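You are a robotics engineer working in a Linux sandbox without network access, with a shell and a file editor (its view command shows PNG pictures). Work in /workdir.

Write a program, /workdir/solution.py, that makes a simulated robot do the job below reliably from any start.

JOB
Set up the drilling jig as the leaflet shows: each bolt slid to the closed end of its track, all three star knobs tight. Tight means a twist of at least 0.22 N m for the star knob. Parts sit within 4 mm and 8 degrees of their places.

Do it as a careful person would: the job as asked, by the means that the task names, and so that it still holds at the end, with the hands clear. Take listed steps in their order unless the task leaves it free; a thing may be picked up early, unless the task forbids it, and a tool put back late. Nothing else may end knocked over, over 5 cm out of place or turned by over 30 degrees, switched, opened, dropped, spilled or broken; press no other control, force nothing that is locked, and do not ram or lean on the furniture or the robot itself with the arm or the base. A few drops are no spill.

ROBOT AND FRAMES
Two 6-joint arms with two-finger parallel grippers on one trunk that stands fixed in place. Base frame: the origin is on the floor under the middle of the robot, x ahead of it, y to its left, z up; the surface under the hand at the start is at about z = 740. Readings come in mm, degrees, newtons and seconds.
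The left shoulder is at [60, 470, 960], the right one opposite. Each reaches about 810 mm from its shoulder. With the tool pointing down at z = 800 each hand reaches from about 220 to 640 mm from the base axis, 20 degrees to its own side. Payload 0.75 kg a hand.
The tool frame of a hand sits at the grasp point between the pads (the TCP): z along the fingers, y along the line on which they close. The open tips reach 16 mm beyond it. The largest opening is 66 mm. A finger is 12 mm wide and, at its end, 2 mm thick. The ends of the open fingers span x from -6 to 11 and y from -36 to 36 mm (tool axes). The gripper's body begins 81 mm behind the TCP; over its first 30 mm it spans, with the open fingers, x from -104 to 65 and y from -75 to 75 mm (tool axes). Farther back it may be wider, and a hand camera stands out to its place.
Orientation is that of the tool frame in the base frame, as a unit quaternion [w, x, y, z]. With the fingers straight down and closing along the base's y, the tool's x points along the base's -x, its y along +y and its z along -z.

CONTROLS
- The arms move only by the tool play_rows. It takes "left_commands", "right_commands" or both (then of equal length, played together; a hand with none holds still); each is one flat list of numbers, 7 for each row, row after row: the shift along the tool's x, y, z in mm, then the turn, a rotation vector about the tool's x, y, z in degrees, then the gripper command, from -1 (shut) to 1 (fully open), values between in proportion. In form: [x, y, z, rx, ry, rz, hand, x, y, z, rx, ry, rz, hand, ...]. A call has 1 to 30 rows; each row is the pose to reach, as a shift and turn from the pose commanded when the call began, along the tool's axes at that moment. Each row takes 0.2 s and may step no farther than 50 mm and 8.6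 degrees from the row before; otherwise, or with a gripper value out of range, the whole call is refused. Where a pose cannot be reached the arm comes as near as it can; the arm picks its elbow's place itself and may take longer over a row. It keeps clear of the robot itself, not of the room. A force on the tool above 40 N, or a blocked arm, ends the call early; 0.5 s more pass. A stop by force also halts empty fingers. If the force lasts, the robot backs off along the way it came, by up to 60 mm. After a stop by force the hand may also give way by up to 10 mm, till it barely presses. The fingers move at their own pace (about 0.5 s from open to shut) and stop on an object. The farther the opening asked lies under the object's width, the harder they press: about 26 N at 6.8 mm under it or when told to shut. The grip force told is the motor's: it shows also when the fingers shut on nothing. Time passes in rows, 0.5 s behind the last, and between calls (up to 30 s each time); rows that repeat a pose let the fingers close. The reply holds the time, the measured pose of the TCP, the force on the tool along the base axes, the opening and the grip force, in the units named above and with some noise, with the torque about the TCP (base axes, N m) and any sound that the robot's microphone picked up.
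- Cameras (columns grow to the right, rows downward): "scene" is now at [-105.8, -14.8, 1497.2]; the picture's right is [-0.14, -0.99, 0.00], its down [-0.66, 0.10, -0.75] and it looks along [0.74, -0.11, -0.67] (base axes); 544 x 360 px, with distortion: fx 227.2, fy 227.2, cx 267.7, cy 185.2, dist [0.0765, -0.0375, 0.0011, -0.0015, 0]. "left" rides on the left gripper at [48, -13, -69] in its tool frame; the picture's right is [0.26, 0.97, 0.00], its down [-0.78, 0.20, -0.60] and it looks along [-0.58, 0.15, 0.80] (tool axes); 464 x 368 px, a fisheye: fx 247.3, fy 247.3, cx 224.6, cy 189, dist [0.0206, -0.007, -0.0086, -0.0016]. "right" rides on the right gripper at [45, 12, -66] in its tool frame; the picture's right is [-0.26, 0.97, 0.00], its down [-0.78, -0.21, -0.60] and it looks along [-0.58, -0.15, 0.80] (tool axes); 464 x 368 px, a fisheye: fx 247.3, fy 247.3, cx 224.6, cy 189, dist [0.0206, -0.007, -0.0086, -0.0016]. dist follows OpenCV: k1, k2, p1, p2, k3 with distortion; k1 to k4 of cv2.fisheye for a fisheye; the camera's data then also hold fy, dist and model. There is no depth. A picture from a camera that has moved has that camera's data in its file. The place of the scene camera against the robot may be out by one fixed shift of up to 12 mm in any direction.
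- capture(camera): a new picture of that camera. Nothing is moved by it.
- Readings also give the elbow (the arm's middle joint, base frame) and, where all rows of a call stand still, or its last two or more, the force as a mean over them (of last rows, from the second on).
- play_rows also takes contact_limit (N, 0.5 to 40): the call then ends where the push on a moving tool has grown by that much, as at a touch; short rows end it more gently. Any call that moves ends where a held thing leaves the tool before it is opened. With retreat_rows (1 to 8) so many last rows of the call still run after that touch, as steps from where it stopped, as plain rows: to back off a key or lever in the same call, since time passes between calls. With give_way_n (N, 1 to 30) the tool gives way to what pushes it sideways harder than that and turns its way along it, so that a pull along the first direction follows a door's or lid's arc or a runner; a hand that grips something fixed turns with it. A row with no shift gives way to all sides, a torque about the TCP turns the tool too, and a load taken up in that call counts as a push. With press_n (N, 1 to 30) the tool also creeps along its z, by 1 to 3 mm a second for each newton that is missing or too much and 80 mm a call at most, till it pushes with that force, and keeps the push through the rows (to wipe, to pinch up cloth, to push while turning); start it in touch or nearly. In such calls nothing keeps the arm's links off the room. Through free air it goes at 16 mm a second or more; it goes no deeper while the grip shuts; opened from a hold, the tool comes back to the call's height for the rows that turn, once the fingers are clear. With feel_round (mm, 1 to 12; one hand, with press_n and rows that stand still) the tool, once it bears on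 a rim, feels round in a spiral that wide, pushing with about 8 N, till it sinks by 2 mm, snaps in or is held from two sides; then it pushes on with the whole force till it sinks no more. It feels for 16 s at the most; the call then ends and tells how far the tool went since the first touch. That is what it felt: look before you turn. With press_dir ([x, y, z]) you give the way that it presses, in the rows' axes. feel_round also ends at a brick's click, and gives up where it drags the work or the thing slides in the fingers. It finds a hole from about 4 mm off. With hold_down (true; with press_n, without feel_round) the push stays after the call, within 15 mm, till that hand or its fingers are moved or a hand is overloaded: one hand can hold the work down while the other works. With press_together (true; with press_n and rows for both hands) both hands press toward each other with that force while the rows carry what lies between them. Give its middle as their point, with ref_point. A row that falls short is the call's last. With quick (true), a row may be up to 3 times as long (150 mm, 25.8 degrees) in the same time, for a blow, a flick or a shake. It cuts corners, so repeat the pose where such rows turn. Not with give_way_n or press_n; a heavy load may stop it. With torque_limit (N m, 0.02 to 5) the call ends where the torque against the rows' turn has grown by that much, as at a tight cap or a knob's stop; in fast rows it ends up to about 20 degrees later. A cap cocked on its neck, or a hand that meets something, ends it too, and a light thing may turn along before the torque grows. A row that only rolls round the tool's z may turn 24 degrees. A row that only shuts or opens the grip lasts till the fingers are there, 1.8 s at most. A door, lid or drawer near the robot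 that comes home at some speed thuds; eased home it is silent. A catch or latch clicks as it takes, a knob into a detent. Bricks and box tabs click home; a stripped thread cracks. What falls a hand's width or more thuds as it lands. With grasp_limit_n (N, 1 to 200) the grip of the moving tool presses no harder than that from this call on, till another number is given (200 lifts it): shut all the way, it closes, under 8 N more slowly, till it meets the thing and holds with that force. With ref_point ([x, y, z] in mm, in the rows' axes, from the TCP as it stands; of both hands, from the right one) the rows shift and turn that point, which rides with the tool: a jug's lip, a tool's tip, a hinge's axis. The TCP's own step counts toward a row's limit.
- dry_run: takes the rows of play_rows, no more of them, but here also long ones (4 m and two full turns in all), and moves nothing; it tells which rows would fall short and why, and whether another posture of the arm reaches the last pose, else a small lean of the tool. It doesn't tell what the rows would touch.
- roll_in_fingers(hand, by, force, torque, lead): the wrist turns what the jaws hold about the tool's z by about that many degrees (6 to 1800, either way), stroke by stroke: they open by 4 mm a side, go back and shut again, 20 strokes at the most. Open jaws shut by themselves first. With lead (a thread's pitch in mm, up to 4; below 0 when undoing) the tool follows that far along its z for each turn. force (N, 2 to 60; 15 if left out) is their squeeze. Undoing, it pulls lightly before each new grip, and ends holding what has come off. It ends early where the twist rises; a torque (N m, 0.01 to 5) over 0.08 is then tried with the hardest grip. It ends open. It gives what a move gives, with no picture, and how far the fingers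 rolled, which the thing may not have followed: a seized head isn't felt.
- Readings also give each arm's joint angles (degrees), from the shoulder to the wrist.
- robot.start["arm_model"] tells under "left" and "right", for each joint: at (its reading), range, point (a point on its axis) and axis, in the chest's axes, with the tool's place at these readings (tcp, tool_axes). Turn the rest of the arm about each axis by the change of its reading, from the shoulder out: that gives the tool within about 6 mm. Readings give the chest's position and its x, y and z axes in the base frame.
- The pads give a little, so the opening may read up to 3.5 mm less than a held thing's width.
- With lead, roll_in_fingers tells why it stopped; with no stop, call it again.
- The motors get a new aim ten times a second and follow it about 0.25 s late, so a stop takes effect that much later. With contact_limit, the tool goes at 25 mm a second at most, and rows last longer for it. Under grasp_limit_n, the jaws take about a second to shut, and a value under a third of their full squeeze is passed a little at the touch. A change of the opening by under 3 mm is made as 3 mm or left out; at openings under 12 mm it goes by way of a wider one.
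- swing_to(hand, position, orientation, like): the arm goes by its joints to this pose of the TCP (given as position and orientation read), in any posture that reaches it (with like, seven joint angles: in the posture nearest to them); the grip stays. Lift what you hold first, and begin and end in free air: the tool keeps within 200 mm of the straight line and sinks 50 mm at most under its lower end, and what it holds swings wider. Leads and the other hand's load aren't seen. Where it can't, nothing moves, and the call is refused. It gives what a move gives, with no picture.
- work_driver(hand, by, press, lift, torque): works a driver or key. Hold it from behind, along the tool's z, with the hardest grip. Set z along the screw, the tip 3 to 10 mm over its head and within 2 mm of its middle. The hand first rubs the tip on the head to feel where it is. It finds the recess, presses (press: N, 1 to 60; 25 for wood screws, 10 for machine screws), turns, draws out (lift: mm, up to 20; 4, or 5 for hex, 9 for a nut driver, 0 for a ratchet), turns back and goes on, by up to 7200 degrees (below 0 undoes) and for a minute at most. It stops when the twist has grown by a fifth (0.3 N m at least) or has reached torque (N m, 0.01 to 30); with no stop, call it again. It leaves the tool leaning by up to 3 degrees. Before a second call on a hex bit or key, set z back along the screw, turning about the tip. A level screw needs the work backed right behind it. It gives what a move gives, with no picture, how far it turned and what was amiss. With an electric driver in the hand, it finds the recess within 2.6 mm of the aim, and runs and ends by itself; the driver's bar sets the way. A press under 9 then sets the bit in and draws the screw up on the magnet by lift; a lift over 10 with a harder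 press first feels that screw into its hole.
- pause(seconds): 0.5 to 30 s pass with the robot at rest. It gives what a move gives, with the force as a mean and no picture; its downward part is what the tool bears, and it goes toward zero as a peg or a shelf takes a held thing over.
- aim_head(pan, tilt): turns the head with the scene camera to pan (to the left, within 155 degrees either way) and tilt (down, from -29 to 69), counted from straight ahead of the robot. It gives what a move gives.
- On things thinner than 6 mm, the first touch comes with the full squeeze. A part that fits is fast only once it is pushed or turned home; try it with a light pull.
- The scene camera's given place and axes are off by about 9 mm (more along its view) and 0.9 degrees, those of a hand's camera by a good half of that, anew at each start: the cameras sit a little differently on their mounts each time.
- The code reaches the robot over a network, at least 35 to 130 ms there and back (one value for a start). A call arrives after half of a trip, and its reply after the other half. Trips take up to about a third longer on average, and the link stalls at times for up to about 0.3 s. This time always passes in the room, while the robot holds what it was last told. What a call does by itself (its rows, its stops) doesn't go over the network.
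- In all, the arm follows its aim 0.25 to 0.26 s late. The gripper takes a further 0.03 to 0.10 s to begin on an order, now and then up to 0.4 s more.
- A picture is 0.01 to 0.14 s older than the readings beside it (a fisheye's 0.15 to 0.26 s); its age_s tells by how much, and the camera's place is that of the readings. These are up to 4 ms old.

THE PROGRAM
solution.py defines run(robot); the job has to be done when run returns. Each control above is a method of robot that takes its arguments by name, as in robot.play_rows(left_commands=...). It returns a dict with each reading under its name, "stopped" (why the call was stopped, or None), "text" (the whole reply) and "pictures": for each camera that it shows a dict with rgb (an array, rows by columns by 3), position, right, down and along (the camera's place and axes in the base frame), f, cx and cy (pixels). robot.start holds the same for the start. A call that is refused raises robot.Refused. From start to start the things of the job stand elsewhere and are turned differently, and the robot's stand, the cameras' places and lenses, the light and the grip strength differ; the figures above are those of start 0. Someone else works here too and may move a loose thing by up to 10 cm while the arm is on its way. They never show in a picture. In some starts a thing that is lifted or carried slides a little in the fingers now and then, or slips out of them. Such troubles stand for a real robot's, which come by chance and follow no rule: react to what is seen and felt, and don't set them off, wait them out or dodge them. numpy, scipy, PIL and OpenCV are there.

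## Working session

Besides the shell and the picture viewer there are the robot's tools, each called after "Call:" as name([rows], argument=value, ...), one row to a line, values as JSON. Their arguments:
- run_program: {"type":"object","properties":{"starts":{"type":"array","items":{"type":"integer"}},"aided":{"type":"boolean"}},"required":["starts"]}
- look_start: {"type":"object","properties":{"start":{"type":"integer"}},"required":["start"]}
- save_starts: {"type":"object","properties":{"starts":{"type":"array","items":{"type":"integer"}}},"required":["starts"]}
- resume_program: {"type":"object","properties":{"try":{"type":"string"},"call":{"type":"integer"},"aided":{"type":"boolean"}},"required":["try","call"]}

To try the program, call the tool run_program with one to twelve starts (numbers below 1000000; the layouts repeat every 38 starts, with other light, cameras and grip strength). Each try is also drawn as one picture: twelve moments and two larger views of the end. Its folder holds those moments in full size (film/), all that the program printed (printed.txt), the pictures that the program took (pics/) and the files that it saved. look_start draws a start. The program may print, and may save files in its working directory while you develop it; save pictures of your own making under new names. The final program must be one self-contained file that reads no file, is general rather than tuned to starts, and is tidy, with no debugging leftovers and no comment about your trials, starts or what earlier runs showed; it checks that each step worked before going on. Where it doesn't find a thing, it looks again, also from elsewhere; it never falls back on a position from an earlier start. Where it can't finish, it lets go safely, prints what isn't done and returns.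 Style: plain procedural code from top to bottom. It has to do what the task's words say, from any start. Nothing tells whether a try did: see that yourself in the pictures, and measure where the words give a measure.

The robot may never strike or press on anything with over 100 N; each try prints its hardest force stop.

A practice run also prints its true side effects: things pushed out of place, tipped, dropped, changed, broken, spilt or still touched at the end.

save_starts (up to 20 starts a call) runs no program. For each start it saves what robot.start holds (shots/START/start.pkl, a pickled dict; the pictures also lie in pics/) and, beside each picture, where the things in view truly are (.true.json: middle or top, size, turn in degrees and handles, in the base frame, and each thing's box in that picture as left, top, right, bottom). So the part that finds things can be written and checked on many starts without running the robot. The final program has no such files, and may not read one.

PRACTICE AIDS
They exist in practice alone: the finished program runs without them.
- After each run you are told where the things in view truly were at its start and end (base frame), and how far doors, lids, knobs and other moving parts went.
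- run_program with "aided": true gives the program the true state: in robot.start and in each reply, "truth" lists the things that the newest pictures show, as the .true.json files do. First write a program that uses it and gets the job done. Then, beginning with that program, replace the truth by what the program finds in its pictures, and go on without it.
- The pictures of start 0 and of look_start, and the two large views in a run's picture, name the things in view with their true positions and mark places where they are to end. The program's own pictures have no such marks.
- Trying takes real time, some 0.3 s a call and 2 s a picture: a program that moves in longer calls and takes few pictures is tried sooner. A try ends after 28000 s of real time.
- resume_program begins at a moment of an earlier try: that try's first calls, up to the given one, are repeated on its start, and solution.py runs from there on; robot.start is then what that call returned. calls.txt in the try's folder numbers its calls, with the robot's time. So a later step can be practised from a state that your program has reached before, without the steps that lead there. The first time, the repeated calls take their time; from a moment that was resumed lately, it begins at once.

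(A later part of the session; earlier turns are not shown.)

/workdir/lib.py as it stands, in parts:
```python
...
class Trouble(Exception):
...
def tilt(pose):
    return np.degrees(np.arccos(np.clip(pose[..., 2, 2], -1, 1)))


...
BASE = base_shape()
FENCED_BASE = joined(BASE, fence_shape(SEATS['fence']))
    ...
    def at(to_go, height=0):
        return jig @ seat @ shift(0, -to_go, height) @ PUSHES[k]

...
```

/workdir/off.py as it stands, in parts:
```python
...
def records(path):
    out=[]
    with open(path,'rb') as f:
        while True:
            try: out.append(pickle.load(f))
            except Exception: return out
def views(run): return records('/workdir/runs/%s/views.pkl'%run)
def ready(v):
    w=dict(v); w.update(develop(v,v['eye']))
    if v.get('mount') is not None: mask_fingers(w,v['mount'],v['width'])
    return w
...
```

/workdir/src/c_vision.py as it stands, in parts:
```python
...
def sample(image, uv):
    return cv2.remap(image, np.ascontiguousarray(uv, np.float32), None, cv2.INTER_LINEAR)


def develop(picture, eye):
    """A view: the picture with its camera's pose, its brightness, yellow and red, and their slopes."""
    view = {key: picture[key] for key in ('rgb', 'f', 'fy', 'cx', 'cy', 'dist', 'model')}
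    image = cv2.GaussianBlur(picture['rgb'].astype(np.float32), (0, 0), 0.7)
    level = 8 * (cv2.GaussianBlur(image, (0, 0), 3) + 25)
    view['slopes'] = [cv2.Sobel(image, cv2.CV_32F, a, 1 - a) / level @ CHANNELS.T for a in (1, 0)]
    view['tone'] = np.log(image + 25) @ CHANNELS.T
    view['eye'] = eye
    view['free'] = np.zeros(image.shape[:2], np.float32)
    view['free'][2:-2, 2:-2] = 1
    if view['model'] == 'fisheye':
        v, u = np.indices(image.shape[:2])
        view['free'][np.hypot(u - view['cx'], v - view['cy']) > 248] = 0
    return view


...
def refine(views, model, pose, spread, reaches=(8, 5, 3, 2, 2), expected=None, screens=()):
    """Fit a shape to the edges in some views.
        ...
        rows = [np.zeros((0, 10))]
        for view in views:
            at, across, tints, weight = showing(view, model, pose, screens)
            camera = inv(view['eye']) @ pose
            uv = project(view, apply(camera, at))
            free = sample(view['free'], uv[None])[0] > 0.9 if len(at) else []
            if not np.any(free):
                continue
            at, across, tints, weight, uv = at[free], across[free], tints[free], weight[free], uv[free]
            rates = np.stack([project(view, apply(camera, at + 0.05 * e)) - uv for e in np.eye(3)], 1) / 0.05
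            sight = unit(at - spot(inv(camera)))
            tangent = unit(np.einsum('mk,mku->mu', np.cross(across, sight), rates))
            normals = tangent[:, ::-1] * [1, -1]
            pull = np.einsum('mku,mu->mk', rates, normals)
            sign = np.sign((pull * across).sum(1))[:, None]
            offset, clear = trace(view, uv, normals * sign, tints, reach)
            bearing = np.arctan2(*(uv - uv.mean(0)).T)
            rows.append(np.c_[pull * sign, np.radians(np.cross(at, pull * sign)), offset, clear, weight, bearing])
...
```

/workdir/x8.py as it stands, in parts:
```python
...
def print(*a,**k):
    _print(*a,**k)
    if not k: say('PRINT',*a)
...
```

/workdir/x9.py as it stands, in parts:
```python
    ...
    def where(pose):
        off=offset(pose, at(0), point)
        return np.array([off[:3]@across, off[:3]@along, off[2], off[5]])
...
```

```bash
cd /workdir && cat src/z_run.py devtail.py x8.py build.py n.sh k.sh; cat off.py v.py w.py t22.py t23.py t32.py t33.py
```

```text
# ---------------------------------------------------------------- the job

def get_bearings(cell):
    """Learn how the cameras and arms are off, and where the large things lie."""
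    for side in SIDES:
        park(cell[side])
        set_fingers(cell[side], FULL_WIDTH)
        find_mount(cell[side])
        cell[side]['errors'] = np.zeros(9)
    cell['robot'].aim_head(pan=0, tilt=52)
    before = in_scene(look_over(cell), BASE, (490, 40, TABLE), range(0, 360, 6))['pose']
    cell.update({'base': before, 'rough base': np.r_[before[:2, 3], heading(before)], 'sightings': []})
    for side in SIDES:
        calibrate(cell, cell[side], 4)
        park(cell[side])
    scene = look_over(cell)
    after = in_scene(scene, BASE, spot(before), heading(before) + span(6, 3))['pose']
    say('scene twice', gap(before, after))
    if norm(gap(before, after)[[0, 1, 5]]) > 8:
        raise Trouble('the base has been moved')
    find_large_things(cell, dict(scene, eye=shift(*spot(cell['base']) - spot(after)) @ scene['eye']))


def free_hands(cell):
    """Put back what a hand still holds, and draw the hands up."""
    for arm in (cell[side] for side in SIDES):
        if arm['load'] and not holding(arm):
            arm['load']['pose'] = tool(arm) @ inv(arm['grip'])
            lose(cell, arm['load'])
            arm['load'] = None
        if arm['load']:
            set_down(cell, arm, arm['origin'])
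        elif tool(arm)[2, 3] < TABLE + 130:
            let_go(arm, min(arm['width'] + 12, FULL_WIDTH))


def regain_bearings(cell, steps):
    """After a trouble, find the base again, and have the bolts that are not yet covered checked once more."""
    try:
        see_jig(cell, look_at(cell, spot(cell['base'], z=BASE_TOP), 230)[1])
    except Trouble:
        make_room(cell, None)
        move_base(cell, in_scene(look_over(cell), BASE, spot(cell['base']), heading(cell['base']) + span(60, 6))['pose'])
        see_jig(cell, look_at(cell, spot(cell['base'], z=BASE_TOP), 200)[1])
    for step in [step for step in steps if step['part']][::-1]:
        if step['kind'] != 'bolt':
            break
        step['done'] = False


def do_step(cell, step):
    if step['part'] is None:
        step['place'](cell, fetch(cell, step), step)
    step['finish'](cell, step)
    step['done'] = True


def run(robot):
    cell = {'robot': robot, 'parts': [], 'fixtures': {}, 'last seen': [], 'false leads': [], 'vain searches': 0}
    cell.update({side: new_arm(robot, side) for side in SIDES})
    steps = steps_of_leaflet()
    work(cell, steps)


def work(cell, steps):
    for _ in range(16):
        try:
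            if 'edge' in cell:
                free_hands(cell)
                regain_bearings(cell, steps)
            else:
                get_bearings(cell)
            take_stock(cell)
            for k, step in enumerate(steps):
                if not step['done']:
                    arrange_base(cell, steps[k:])
                    do_step(cell, step)
            break
        except (Trouble, cell['robot'].Refused) as trouble:
            print('Trouble:', trouble)
    for _ in range(3):
        try:
            free_hands(cell)
            make_room(cell, None)
            break
        except (Trouble, cell['robot'].Refused) as trouble:
            print('Trouble:', trouble)
    undone = [step['name'] for step in steps if not step['done']]
    print('Not done: ' + ', '.join(undone) if undone else 'The jig is set up.')


# ================= development hooks
import pickle, os, sys, time, json, traceback
np.set_printoptions(precision=1, suppress=True, linewidth=200)
DEV = {'n': 0, 'views': None, 'truth': {}, 'log': None, 't0': time.process_time(), 'clock': 0, 'cell': None}
def say(*a):
    with open('notes.txt', 'a') as f: f.write(' '.join(['[%d %.0fs]' % (DEV['n'], DEV['clock'])] + [str(round(float(x), 2) if isinstance(x, (float, np.floating)) else x) for x in a]) + '\n')
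class Logged:
    def __init__(s, robot):
        s.r = robot; s.start = robot.start; s.Refused = robot.Refused
        DEV['log'] = open('log.pkl', 'wb'); DEV['views'] = open('views.pkl', 'wb'); DEV['last'] = robot.start
        DEV['truth'] = robot.start.get('truth')
    def __getattr__(s, name):
        def call(**k):
            DEV['n'] += 1
            r = getattr(s.r, name)(**k)
            if r.get('truth') is not None and name == 'capture': DEV['truth'] = r['truth']
            DEV['clock'] = r.get('clock', DEV['clock'])
            pickle.dump((DEV['n'], name, k, {a: b for a, b in r.items() if a != 'pictures'}), DEV['log']); DEV['log'].flush()
            if r.get('stopped') or r.get('heard'): say('  <%s>' % name, (r.get('stopped') or '').split(';')[0], r.get('heard') or '')
            return r
        return call
def keep_view(view, **more):
    v = {k: x for k, x in view.items() if k not in ('slopes', 'tone', 'free')}
    view['n'] = DEV['n']; v.update(more, n=DEV['n'], truth=DEV['truth'], tag=DEV.get('tag'))
    pickle.dump(v, DEV['views']); DEV['views'].flush()
    return view
_snap, _look_over = snap, look_over
def snap(arm): return keep_view(_snap(arm), side=arm['side'], mount=arm['mount'], width=arm['width'], errors=arm['errors'])
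def look_over(cell): return keep_view(_look_over(cell), side='scene')
def strip(cell):
    robot = cell.pop('robot'); keep = {s: (cell[s].pop('robot'), cell[s].pop('reply')) for s in SIDES}
    steps = cell['steps']; cell['steps'] = [(t['part'], t['done']) for t in steps]
    data = pickle.dumps((DEV['n'], cell)); cell['steps'] = steps
    cell['robot'] = robot
    for s in SIDES: cell[s]['robot'], cell[s]['reply'] = keep[s]
    return data
def checkpoint(cell, name):
    open('ck_%s.pkl' % name, 'wb').write(strip(cell)); say('checkpoint', name, 'cpu %.0f' % (time.process_time() - DEV['t0']))
def restore(robot, path):
    DEV['n'], cell = pickle.load(open('/workdir/runs/' + path, 'rb')); cell['robot'] = robot
    for side in SIDES: cell[side].update(robot=robot, reply=robot.start)
    steps = steps_of_leaflet()
    for t, (part, done) in zip(steps, cell['steps']): t.update(part=part, done=done)
    cell['steps'] = steps
    return cell
def overlay(view, kind, pose):
    with open('fits.pkl', 'ab') as f: pickle.dump((view['n'], kind, pose), f)
def spy(name, after=None, before=None):
    inner = globals()[name]
    def outer(*a, **k):
        memo = before(*a, **k) if before else None
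        r = inner(*a, **k)
        if after: after(r, memo, *a, **k)
        return r
    globals()[name] = outer
def true_of(name, near):
    c = [t for t in DEV['truth'] or [] if t['name'] == name]
    return min(c, key=lambda t: norm(np.array(t['centre']) - near)) if c else None
NAMES = {'bolt': 'track bolt', 'knob': 'star knob', 'stop': 'fence stop', 'insert': 'backing insert', 'fence': 'jig fence'}
def _refine_spy(r, m, *a, **k): DEV['fit'] = r
spy('refine', _refine_spy)
def _b(r, m, cell, view): say(' base', gap(m, r), 'm', DEV['fit']['match']); overlay(view, 'base', r)
def _l(r, m, cell, view, part): say(' loose', part['kind'], r, centre(part), 'moved', gap(m, part['pose']), 'm', part['match'], 'tilt', tilt(part['pose'])); overlay(view, part['kind'], part['pose'])
spy('see_loose', _l, lambda cell, view, part: part['pose'])
def _h(r, m, arm, view): say(' load', arm['load']['kind'], 'w', arm['width'], 'moved', gap(m, arm['grip']), 'm', DEV['fit']['match']); overlay(view, arm['load']['kind'], arm['load']['pose'])
spy('see_load', _h, lambda arm, view: arm['grip'])
def _t0(cell, move):
    t = move['part']['pose'] @ KINDS[move['part']['kind']]['twins'][move['twin']] @ KINDS[move['part']['kind']]['grips'][move['grip']]
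    say('take', move['part']['kind'], move['arm']['side'], 'cost', move['cost'], 'grip', move['grip'], 'lean', 180 - tilt(t), 'to', None if move['stage'] is None else (spot(move['stage']), round(float(tilt(move['stage'])))))
spy('take', lambda r, m, cell, move: say(' took', r, 'w', move['arm']['width']), _t0)
spy('drag_base', lambda r, m, cell, t: say(' dragged to', spot(cell['base']), heading(cell['base'])), lambda cell, t: say('drag', spot(cell['base']), heading(cell['base']), '->', spot(t), heading(t)))
spy('better_place', lambda r, m, *a: say('place cost', r[1], 'staying', r[2]))
spy('gather', lambda r, m, cell, views: say('parts', ' '.join('%s %.2f' % (p['kind'][:2], p['match']) for p in cell['parts'])))
def rel_truth(cell):
    b=true_of('jig base',spot(cell['base']))
    if not b: return
    for flip in (0,180):
        B=flat(*b['centre'][:2],b['yaw']+flip)
        if abs(wrap(heading(B)-heading(cell['base'])))<90: break
    say('   true',*['%s %s %d %d;'%(t['name'].split()[1],np.round(p).astype(int),round(wrap(t['yaw']-heading(B))),t['tilt']) for t in DEV['truth'] for p in [spot(inv(B),*t['centre'])] if t['name'] in NAMES.values() and abs(p[0])<170 and abs(p[1])<130])
def _d0(cell,step): checkpoint(cell,'%d'%DEV['n']); say('STEP',step['name'])
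spy('do_step',lambda r,m,cell,step: rel_truth(cell),_d0)
def _f(r,m,cell,step): checkpoint(cell,'%d'%DEV['n'])
spy('fetch',_f)
def _su(r,m,cell,arm,step):
    tb=true_of('track bolt',spot(tool(arm))); tB=true_of('jig base',spot(cell['base']))
    if tb and tB: say(' yerr',wrap(tb['yaw']-tB['yaw']-heading(inv(cell['base'])@tool(arm)@inv(arm['grip'])),90),'tilt',tb['tilt'],'at',spot(inv(arm['grip']),z=15),'lean',180-tilt(tool(arm)),'elbow',arm['q'][2],'head',heading(inv(cell['base'])@tool(arm)))
spy('stand_up',_su)
_print=print
def print(*a,**k):
    _print(*a,**k)
    if not k: say('PRINT',*a)
_work=work
def work(cell,steps):
    cell['steps']=steps
    try: _work(cell,steps)
    except Exception: say('CRASH',traceback.format_exc())
    say('cpu',time.process_time()-DEV['t0'])
_run=run
def run(robot): _run(Logged(robot))
import sys,glob
s=''.join(open(f).read() for f in sorted(glob.glob('/workdir/src/[a-z]_*.py')))
open('/workdir/lib.py','w').write(s)
if len(sys.argv)>1:
    if sys.argv[1]!='final': s+=''.join(open(f).read()+'\n' for f in ['/workdir/devtail.py']+sys.argv[1:])
    open('/workdir/solution.py','w').write(s); compile(s,'solution.py','exec')
#!/bin/bash
# n.sh run from-pattern [lines]
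awk -v p="$2" '$0~p{f=1} f' runs/$1/notes.txt | grep -v 'checkpoint\|^ *File\|^ *~\|^ *\^' | cut -c1-${4:-150} | sed -E 's/ +/ /g; s/\[ /[/g; s/ \]/]/g; s/\.([] ])/\1/g; s/^\[([0-9]+) [0-9]+s\]/\1/' | head -n ${3:-90}
#!/bin/bash
grep -v '^left_\|^right_\|^chest\|^head pan\|<play_rows> None\|true [bjt]\|checkpoint' runs/$1/notes.txt | sed -E 's/ +/ /g; s/\[ /[/g; s/ \]/]/g; s/\.([] ])/\1/g; s/ None$//' | tail -n ${2:-100} | cut -c1-170
from lib import *
import lib; lib.say=lib.overlay=lambda *a:None
import pickle,sys,time,glob,json
np.set_printoptions(precision=1,suppress=True,linewidth=200)
def records(path):
    out=[]
    with open(path,'rb') as f:
        while True:
            try: out.append(pickle.load(f))
            except Exception: return out
def views(run): return records('/workdir/runs/%s/views.pkl'%run)
def ready(v):
    w=dict(v); w.update(develop(v,v['eye']))
    if v.get('mount') is not None: mask_fingers(w,v['mount'],v['width'])
    return w
def save(n,im): cv2.imwrite(n,np.ascontiguousarray(im[...,::-1]))
def draw(v,mts=(),scale=1.,around=None,half=60,mask=False):
    im=v['rgb'].copy()
    if mask: im[v['free']<.5]=im[v['free']<.5]//2+np.uint8([0,0,100])
    im=cv2.resize(im,None,fx=scale,fy=scale,interpolation=cv2.INTER_CUBIC)
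    for m,T in mts:
        at=showing(v,m,T)[0]
        for u in pixels(v,apply(T,at)) if len(at) else []:
            x,y=np.round((u+.5)*scale-.5).astype(int)
            if 0<=x<im.shape[1]-1 and 0<=y<im.shape[0]-1: im[y:y+1+(scale>2),x:x+1+(scale>2)]=(0,255,0) if scale>1.2 else (255,0,255)
    if around is not None:
        u=(pixels(v,np.array([around],float))[0]*scale).astype(int); h=int(half*scale)
        im=cv2.getRectSubPix(im,(2*h,2*h),(float(u[0]),float(u[1])))
    im=np.ascontiguousarray(im[::-1,::-1] if v['model']=='fisheye' else im)
    cv2.putText(im,str(v.get('n','')),(2,12),0,.45,(0,255,0))
    return im
def tile(ims,cols):
    h=max(i.shape[0] for i in ims); w=max(i.shape[1] for i in ims)
    W=np.zeros((h*((len(ims)+cols-1)//cols),w*cols,3),np.uint8)
    for k,i in enumerate(ims): W[k//cols*h:k//cols*h+i.shape[0],k%cols*w:k%cols*w+i.shape[1]]=i
    return W
def rectify(v,o,eu,ev,ur,vr,res,step=0):
    U,V=np.meshgrid(np.arange(ur[0],ur[1],res),np.arange(vr[1],vr[0],-res))
    uv=pixels(v,np.array(o)+U[...,None]*np.array(eu)+V[...,None]*np.array(ev)).astype(np.float32)
    im=cv2.remap(v['rgb'],uv,None,cv2.INTER_CUBIC); g=im.copy()
    if step:
        for u in np.arange(np.ceil(ur[0]/step)*step,ur[1],step):
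            x=int(round((u-ur[0])/res)); cv2.line(g,(x,0),(x,im.shape[0]),(0,0,255),1); cv2.putText(im,'%g'%u,(x+2,10),0,.35,(0,255,0))
        for w in np.arange(np.ceil(vr[0]/step)*step,vr[1],step):
            y=int(round((vr[1]-w)/res)); cv2.line(g,(0,y),(im.shape[1],y),(0,0,255),1); cv2.putText(im,'%g'%w,(0,y-2),0,.35,(0,255,0))
    return cv2.addWeighted(g,.25,im,.75,0)
def truth(s):
    seen={}
    for c in ('scene','left','right'):
        for t in json.load(open(f'/workdir/shots/{s%38}/pics/000_{c}.true.json'))['things']: seen[(t['name'],tuple(t['centre']))]=t
    return list(seen.values())
from off import *
# v.py run n,n,n [scale half] : crops round the tool tip with fits
run=sys.argv[1]; ns=[int(x) for x in sys.argv[2].split(',')]
scale=float(sys.argv[3]) if len(sys.argv)>3 else 1; half=int(sys.argv[4]) if len(sys.argv)>4 else 0
nofit=len(sys.argv)>5 and sys.argv[5]=='n'; cols=int(sys.argv[6]) if len(sys.argv)>6 else 3
V={v['n']:v for v in views(run)}; F=records(f'runs/{run}/fits.pkl'); ims=[]
for n in ns:
    v=ready(V[n]); m=[] if nofit else [(BASE if k=='base' else KINDS[k],T) for a,k,T in F if a==n]
    ims.append(draw(v,m,scale,spot(v['tool'],0,0,30) if half else None,half))
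save('tmp/a.png',tile(ims,min(cols,len(ims))))
from off import *
# w.py scale half fit cols run:n run:n ... : crops round the last fitted thing
scale=float(sys.argv[1]); half=int(sys.argv[2]); show=sys.argv[3]=='y'; cols=int(sys.argv[4]); ims=[]
for a in sys.argv[5:]:
    run,ns=a.split(':')
    V={v['n']:v for v in views(run)}; F=records(f'runs/{run}/fits.pkl')
    for n in map(int,ns.split(',')):
        v=ready(V[n]); f=[(k,T) for a,k,T in F if a==n]
        m=[(BASE if k=='base' else KINDS[k],T) for k,T in f]
        c=[spot(T,*KINDS[k]['middle']) for k,T in f if k!='base']
        ims.append(draw(v,m if show else [],scale,(c[-1] if c else spot(v['tool'],0,0,30)) if half else None,half))
save('tmp/a.png',tile(ims,min(cols,len(ims))))
from off import *
import sys
L=records(f'runs/{sys.argv[1]}/log.pkl'); a,b=int(sys.argv[2]),int(sys.argv[3]); s=sys.argv[4]
for n,name,k,r in L:
    if a<=n<=b and name!='capture':
        rows=np.reshape(k.get(s+'_commands',np.zeros(7)),(-1,7))
        print(n,name,len(rows),rows[-1],'->',r[s+'_position'],r[s+'_joint angles'],r[s+'_width'],r[s+'_ft_force'],r[s+'_ft_torque'],r['stopped'])
from off import *
import sys
ims=[]
for a in sys.argv[1:]:
    run,n=a.split(':'); n=int(n)
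    V={v['n']:v for v in views(run)}; F=records(f'runs/{run}/fits.pkl')
    v=ready(V[n]); im=cv2.resize(v['rgb'],None,fx=1.5,fy=1.5,interpolation=cv2.INTER_CUBIC)
    f=[(k,T) for a,k,T in F if a==n]; fenced=any(k=='fence' and a<n for a,k,T in F if k=='fence' and T[2,3]>760 and tilt(T)<3 and abs(T[2,3]-766)<6)
    for k,T in f:
        m=(FENCED_BASE if fenced else BASE) if k=='base' else KINDS[k]
        if k=='fence': continue
        at=showing(v,m,T)[0]
        uv=pixels(v,apply(T,at)); fr=sample(v['free'],uv[None])[0]>0.9
        for p in uv[fr]: cv2.circle(im,tuple(np.round((p+.5)*1.5-.5).astype(int)),1,(255,0,0) if k=='base' else (0,0,255),-1)
    ims.append(np.ascontiguousarray(im[::-1,::-1]))
save('tmp/a.png',tile(ims,2))
from off import *
# when did things move, by the truth
run=sys.argv[1]; last={}
for v in views(run):
    for t in v['truth'] or []:
        c=np.array(t['centre']); L=last.setdefault(t['name'],[])
        if t['name'] in sys.argv[2:]: continue
        d=[norm(c-p) for p,_ in L]
        many=3 if t['name'] in('track bolt','star knob') else 1
        if L and min(d)>3 and (len(L)>=many or min(d)<25):
            k=int(np.argmin(d)); print(v['n'],t['name'],L[k][0],'(seen %d)'%L[k][1],'->',c,'tilt',t['tilt']); L[k]=(c,v['n'])
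        elif not L or min(d)>3: L.append((c,v['n']))
        else: k=int(np.argmin(d)); L[k]=(L[k][0],v['n'])
from off import *
# commanded minus measured joints
run,a,b,s=sys.argv[1],int(sys.argv[2]),int(sys.argv[3]),sys.argv[4]
np.set_printoptions(precision=2)
L=records(f'runs/{run}/log.pkl'); cmd=None
st=pickle.load(open('shots/%d/start.pkl'%(int(run.split('start')[1])%38),'rb')); cmd=read_pose(st,s)
for n,name,k,r in L:
    if s+'_commands' in k:
        rows=np.reshape(k[s+'_commands'],(-1,7)); cmd=cmd@nudge(rows[-1,:6])
        if r['stopped']: cmd=read_pose(r,s)
        if a<=n<=b: q=inverse(s,read_pose(r,s)); print(n,len(rows),q,inverse(s,cmd)-q,r[s+'_width'])
```

```bash
cd /workdir && python t23.py 032_start1:571 032_start5:791 032_start5:803 032_start8:535 && ./n.sh 032_start1 '^.57[0-9] ' 30
```

```text
571 base [-0.4 -0.9 0.6 -0.3 0.7 -0.2] 0.4
571 PRINT Trouble: the base is not where it was
577 base [-1.3 -3.6 0.7 -0.1 -0.4 -0.1] 0.7
577 fence [0.6 0.3 0 -0 0.1 -0] 0.64
577 STEP the third bolt
577 push 0 0.85 12.16
581 base [0.9 3 0.6 -0.1 0.9 -0.1] 0.4
581 PRINT Trouble: the base is not where it was
587 base [-0 -0 1 -0.1 -0.4 0] 0.7
587 fence [0.5 0.3 0 -0 0.1 0] 0.63
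587 STEP the third bolt
587 push 0 0.85 12.16
591 base [1.1 3.2 0.5 0.1 1.1 -0] 0.38
591 PRINT Trouble: the base is not where it was
597 base [0.3 -0.1 0.8 -0.1 -0.4 0] 0.69
597 fence [0.5 0.3 0 -0 0.1 -0] 0.61
597 STEP the third bolt
597 push 0 0.85 12.16
601 base [1 2.7 0.5 -0.1 0.7 -0] 0.38
601 PRINT Trouble: the base is not where it was
607 base [-0 -0 0.5 -0.1 -0.4 -0] 0.7
607 fence [0.5 0.3 0 -0 0.1 0] 0.64
607 STEP the third bolt
607 push 0 0.85 12.16
611 base [0.9 2.9 0.5 0.1 1 -0.1] 0.38
611 PRINT Trouble: the base is not where it was
617 base [-0.2 0 0.8 -0.2 -0.5 -0] 0.68
617 fence [0.5 0.3 0 -0 0.1 -0] 0.62
617 STEP the third bolt
617 push 0 0.85 12.16
```

View /workdir/tmp/a.png

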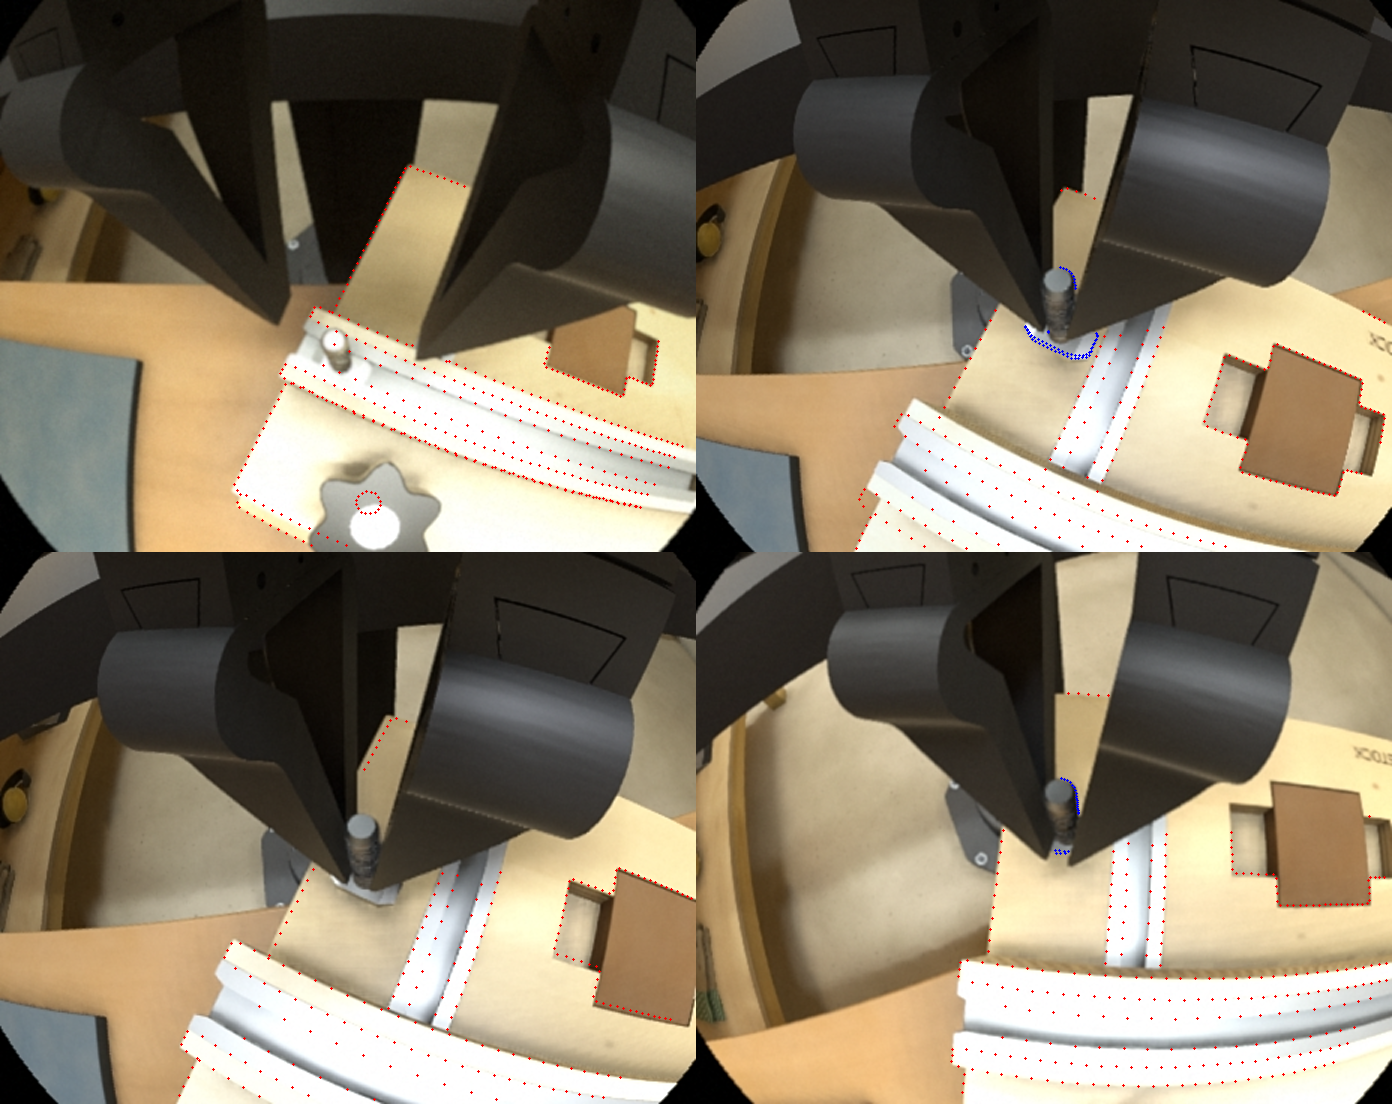

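```bash
cd /workdir && python - <<'E'
import re
p='src/c_vision.py'; s=open(p).read()
s=s.replace("""    view['eye'] = eye
    view['free'] = np.zeros""","""    view['legible'] = np.where(cv2.erode(picture['rgb'][..., 1], np.ones((3, 3), np.uint8)) > 246, 0.2, 1).astype(np.float32)
    view['eye'] = eye
    view['free'] = np.zeros""")
s=s.replace("""            at, across, tints, weight, uv = at[free], across[free], tints[free], weight[free], uv[free]
""","""            at, across, tints, uv = at[free], across[free], tints[free], uv[free]
            weight = weight[free] * sample(view['legible'], uv[None])[0]
""")
s=s.replace('"""A view: the picture with its camera\'s pose, its brightness, yellow and red, and their slopes."""','"""A view: the picture with its camera\'s pose, its brightness, yellow and red, their slopes, and where glare hides edges."""')
open(p,'w').write(s)
p='devtail.py'; s=open(p).read()
s=s.replace("('slopes', 'tone', 'free')","('slopes', 'tone', 'free', 'legible')")
open(p,'w').write(s)
E
python build.py; cat > t36.py <<'E'
from off import *
import re
for run in sys.argv[1:]:
    V={v['n']:v for v in views(run)}; F=records(f'runs/{run}/fits.pkl')
    first=min([a for a,k,T in F if k=='fence' and T[2,3]>758 and tilt(T)<3 and T[2,3]<775]+[9999])
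    old={int(m[1]):float(m[2]) for m in re.finditer(r'\[(\d+) \d+s\]  base \[.*\] ([\d.]+)',open(f'runs/{run}/notes.txt').read())}
    out=[]
    for a,k,T in F:
        if k=='base' and old.get(a,1)<0.6:
            v=ready(V[a]); m=FENCED_BASE if a>=first else BASE
            f=refine([v],m,T,[6,6,2.5,.8,.8,3],(3,2,2)); v['legible'][:]=1
            g=refine([v],m,T,[6,6,2.5,.8,.8,3],(3,2,2))
            out.append('%d:%.2f/%.2f>%.2f'%(a,old[a],g['match'],f['match']))
    print(run,len(old),len(out),*out[:14])
E
python t36.py 032_start{0,1,2,3,4,5,6,7,8,10,11}
```

```text
032_start0 75 2 536:0.59/0.59>0.59 541:0.59/0.58>0.58
032_start1 93 32 315:0.56/0.51>0.51 319:0.54/0.49>0.49 334:0.54/0.48>0.48 347:0.56/0.52>0.52 356:0.57/0.54>0.54 364:0.57/0.54>0.54 372:0.58/0.55>0.55 380:0.57/0.54>0.54 388:0.58/0.56>0.56 396:0.58/0.55>0.55 404:0.57/0.54>0.54 413:0.58/0.55>0.55 526:0.58/0.59>0.62 538:0.47/0.47>0.53
032_start2 70 2 350:0.59/0.55>0.56 701:0.59/0.48>0.48
032_start3 71 4 335:0.53/0.48>0.50 339:0.53/0.50>0.50 553:0.57/0.55>0.56 559:0.54/0.52>0.52
032_start4 44 3 97:0.58/0.58>0.58 369:0.50/0.45>0.45 375:0.47/0.51>0.51
032_start5 118 60 473:0.57/0.57>0.58 483:0.52/0.48>0.49 489:0.55/0.52>0.52 499:0.55/0.51>0.56 506:0.53/0.51>0.56 514:0.53/0.50>0.51 522:0.53/0.51>0.51 530:0.55/0.51>0.52 537:0.55/0.53>0.53 545:0.52/0.52>0.52 554:0.55/0.53>0.54 564:0.49/0.50>0.50 574:0.53/0.51>0.57 583:0.54/0.53>0.58
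032_start6 82 27 506:0.42/0.39>0.39 508:0.54/0.56>0.56 510:0.41/0.41>0.41 512:0.53/0.55>0.55 514:0.41/0.41>0.41 516:0.55/0.56>0.56 518:0.41/0.41>0.42 520:0.55/0.56>0.56 522:0.42/0.42>0.42 524:0.54/0.56>0.56 526:0.40/0.40>0.40 528:0.54/0.56>0.56 530:0.42/0.42>0.42 532:0.54/0.56>0.56
032_start7 79 0
032_start8 92 25 327:0.54/0.51>0.53 336:0.59/0.56>0.57 345:0.58/0.55>0.56 361:0.58/0.56>0.59 368:0.59/0.57>0.59 376:0.58/0.56>0.59 384:0.59/0.57>0.59 535:0.45/0.45>0.57 553:0.38/0.39>0.55 572:0.47/0.47>0.58 578:0.46/0.46>0.59 583:0.47/0.48>0.58 589:0.54/0.50>0.56 627:0.43/0.41>0.50
032_start10 79 27 189:0.54/0.52>0.69 283:0.57/0.57>0.59 318:0.52/0.48>0.49 322:0.54/0.50>0.51 379:0.57/0.54>0.60 399:0.59/0.56>0.60 435:0.47/0.42>0.42 439:0.47/0.43>0.46 453:0.59/0.55>0.56 461:0.58/0.55>0.56 477:0.58/0.54>0.56 547:0.56/0.54>0.54 552:0.56/0.53>0.54 567:0.53/0.47>0.47
032_start11 71 4 568:0.46/0.44>0.44 587:0.47/0.45>0.45 591:0.50/0.47>0.47 629:0.58/0.47>0.47
```

```bash
cd /workdir && sed -i 's/\*out\[:14\]/*sorted(out,key=lambda s:s.split(":")[1])[:8]/' t36.py && python t36.py 032_start{1,5} && python t23.py 032_start11:568 032_start10:435 032_start1:319 032_start6:506
```

```text
032_start1 93 32 631:0.35/0.35>0.44 711:0.35/0.35>0.44 701:0.36/0.38>0.43 681:0.37/0.38>0.44 601:0.38/0.38>0.44 641:0.38/0.38>0.44 591:0.38/0.38>0.45 611:0.38/0.38>0.45
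032_start5 118 60 997:0.34/0.35>0.42 937:0.36/0.37>0.43 1017:0.37/0.37>0.44 947:0.38/0.38>0.44 927:0.39/0.38>0.38 987:0.39/0.39>0.46 977:0.40/0.40>0.43 1027:0.41/0.41>0.44
```

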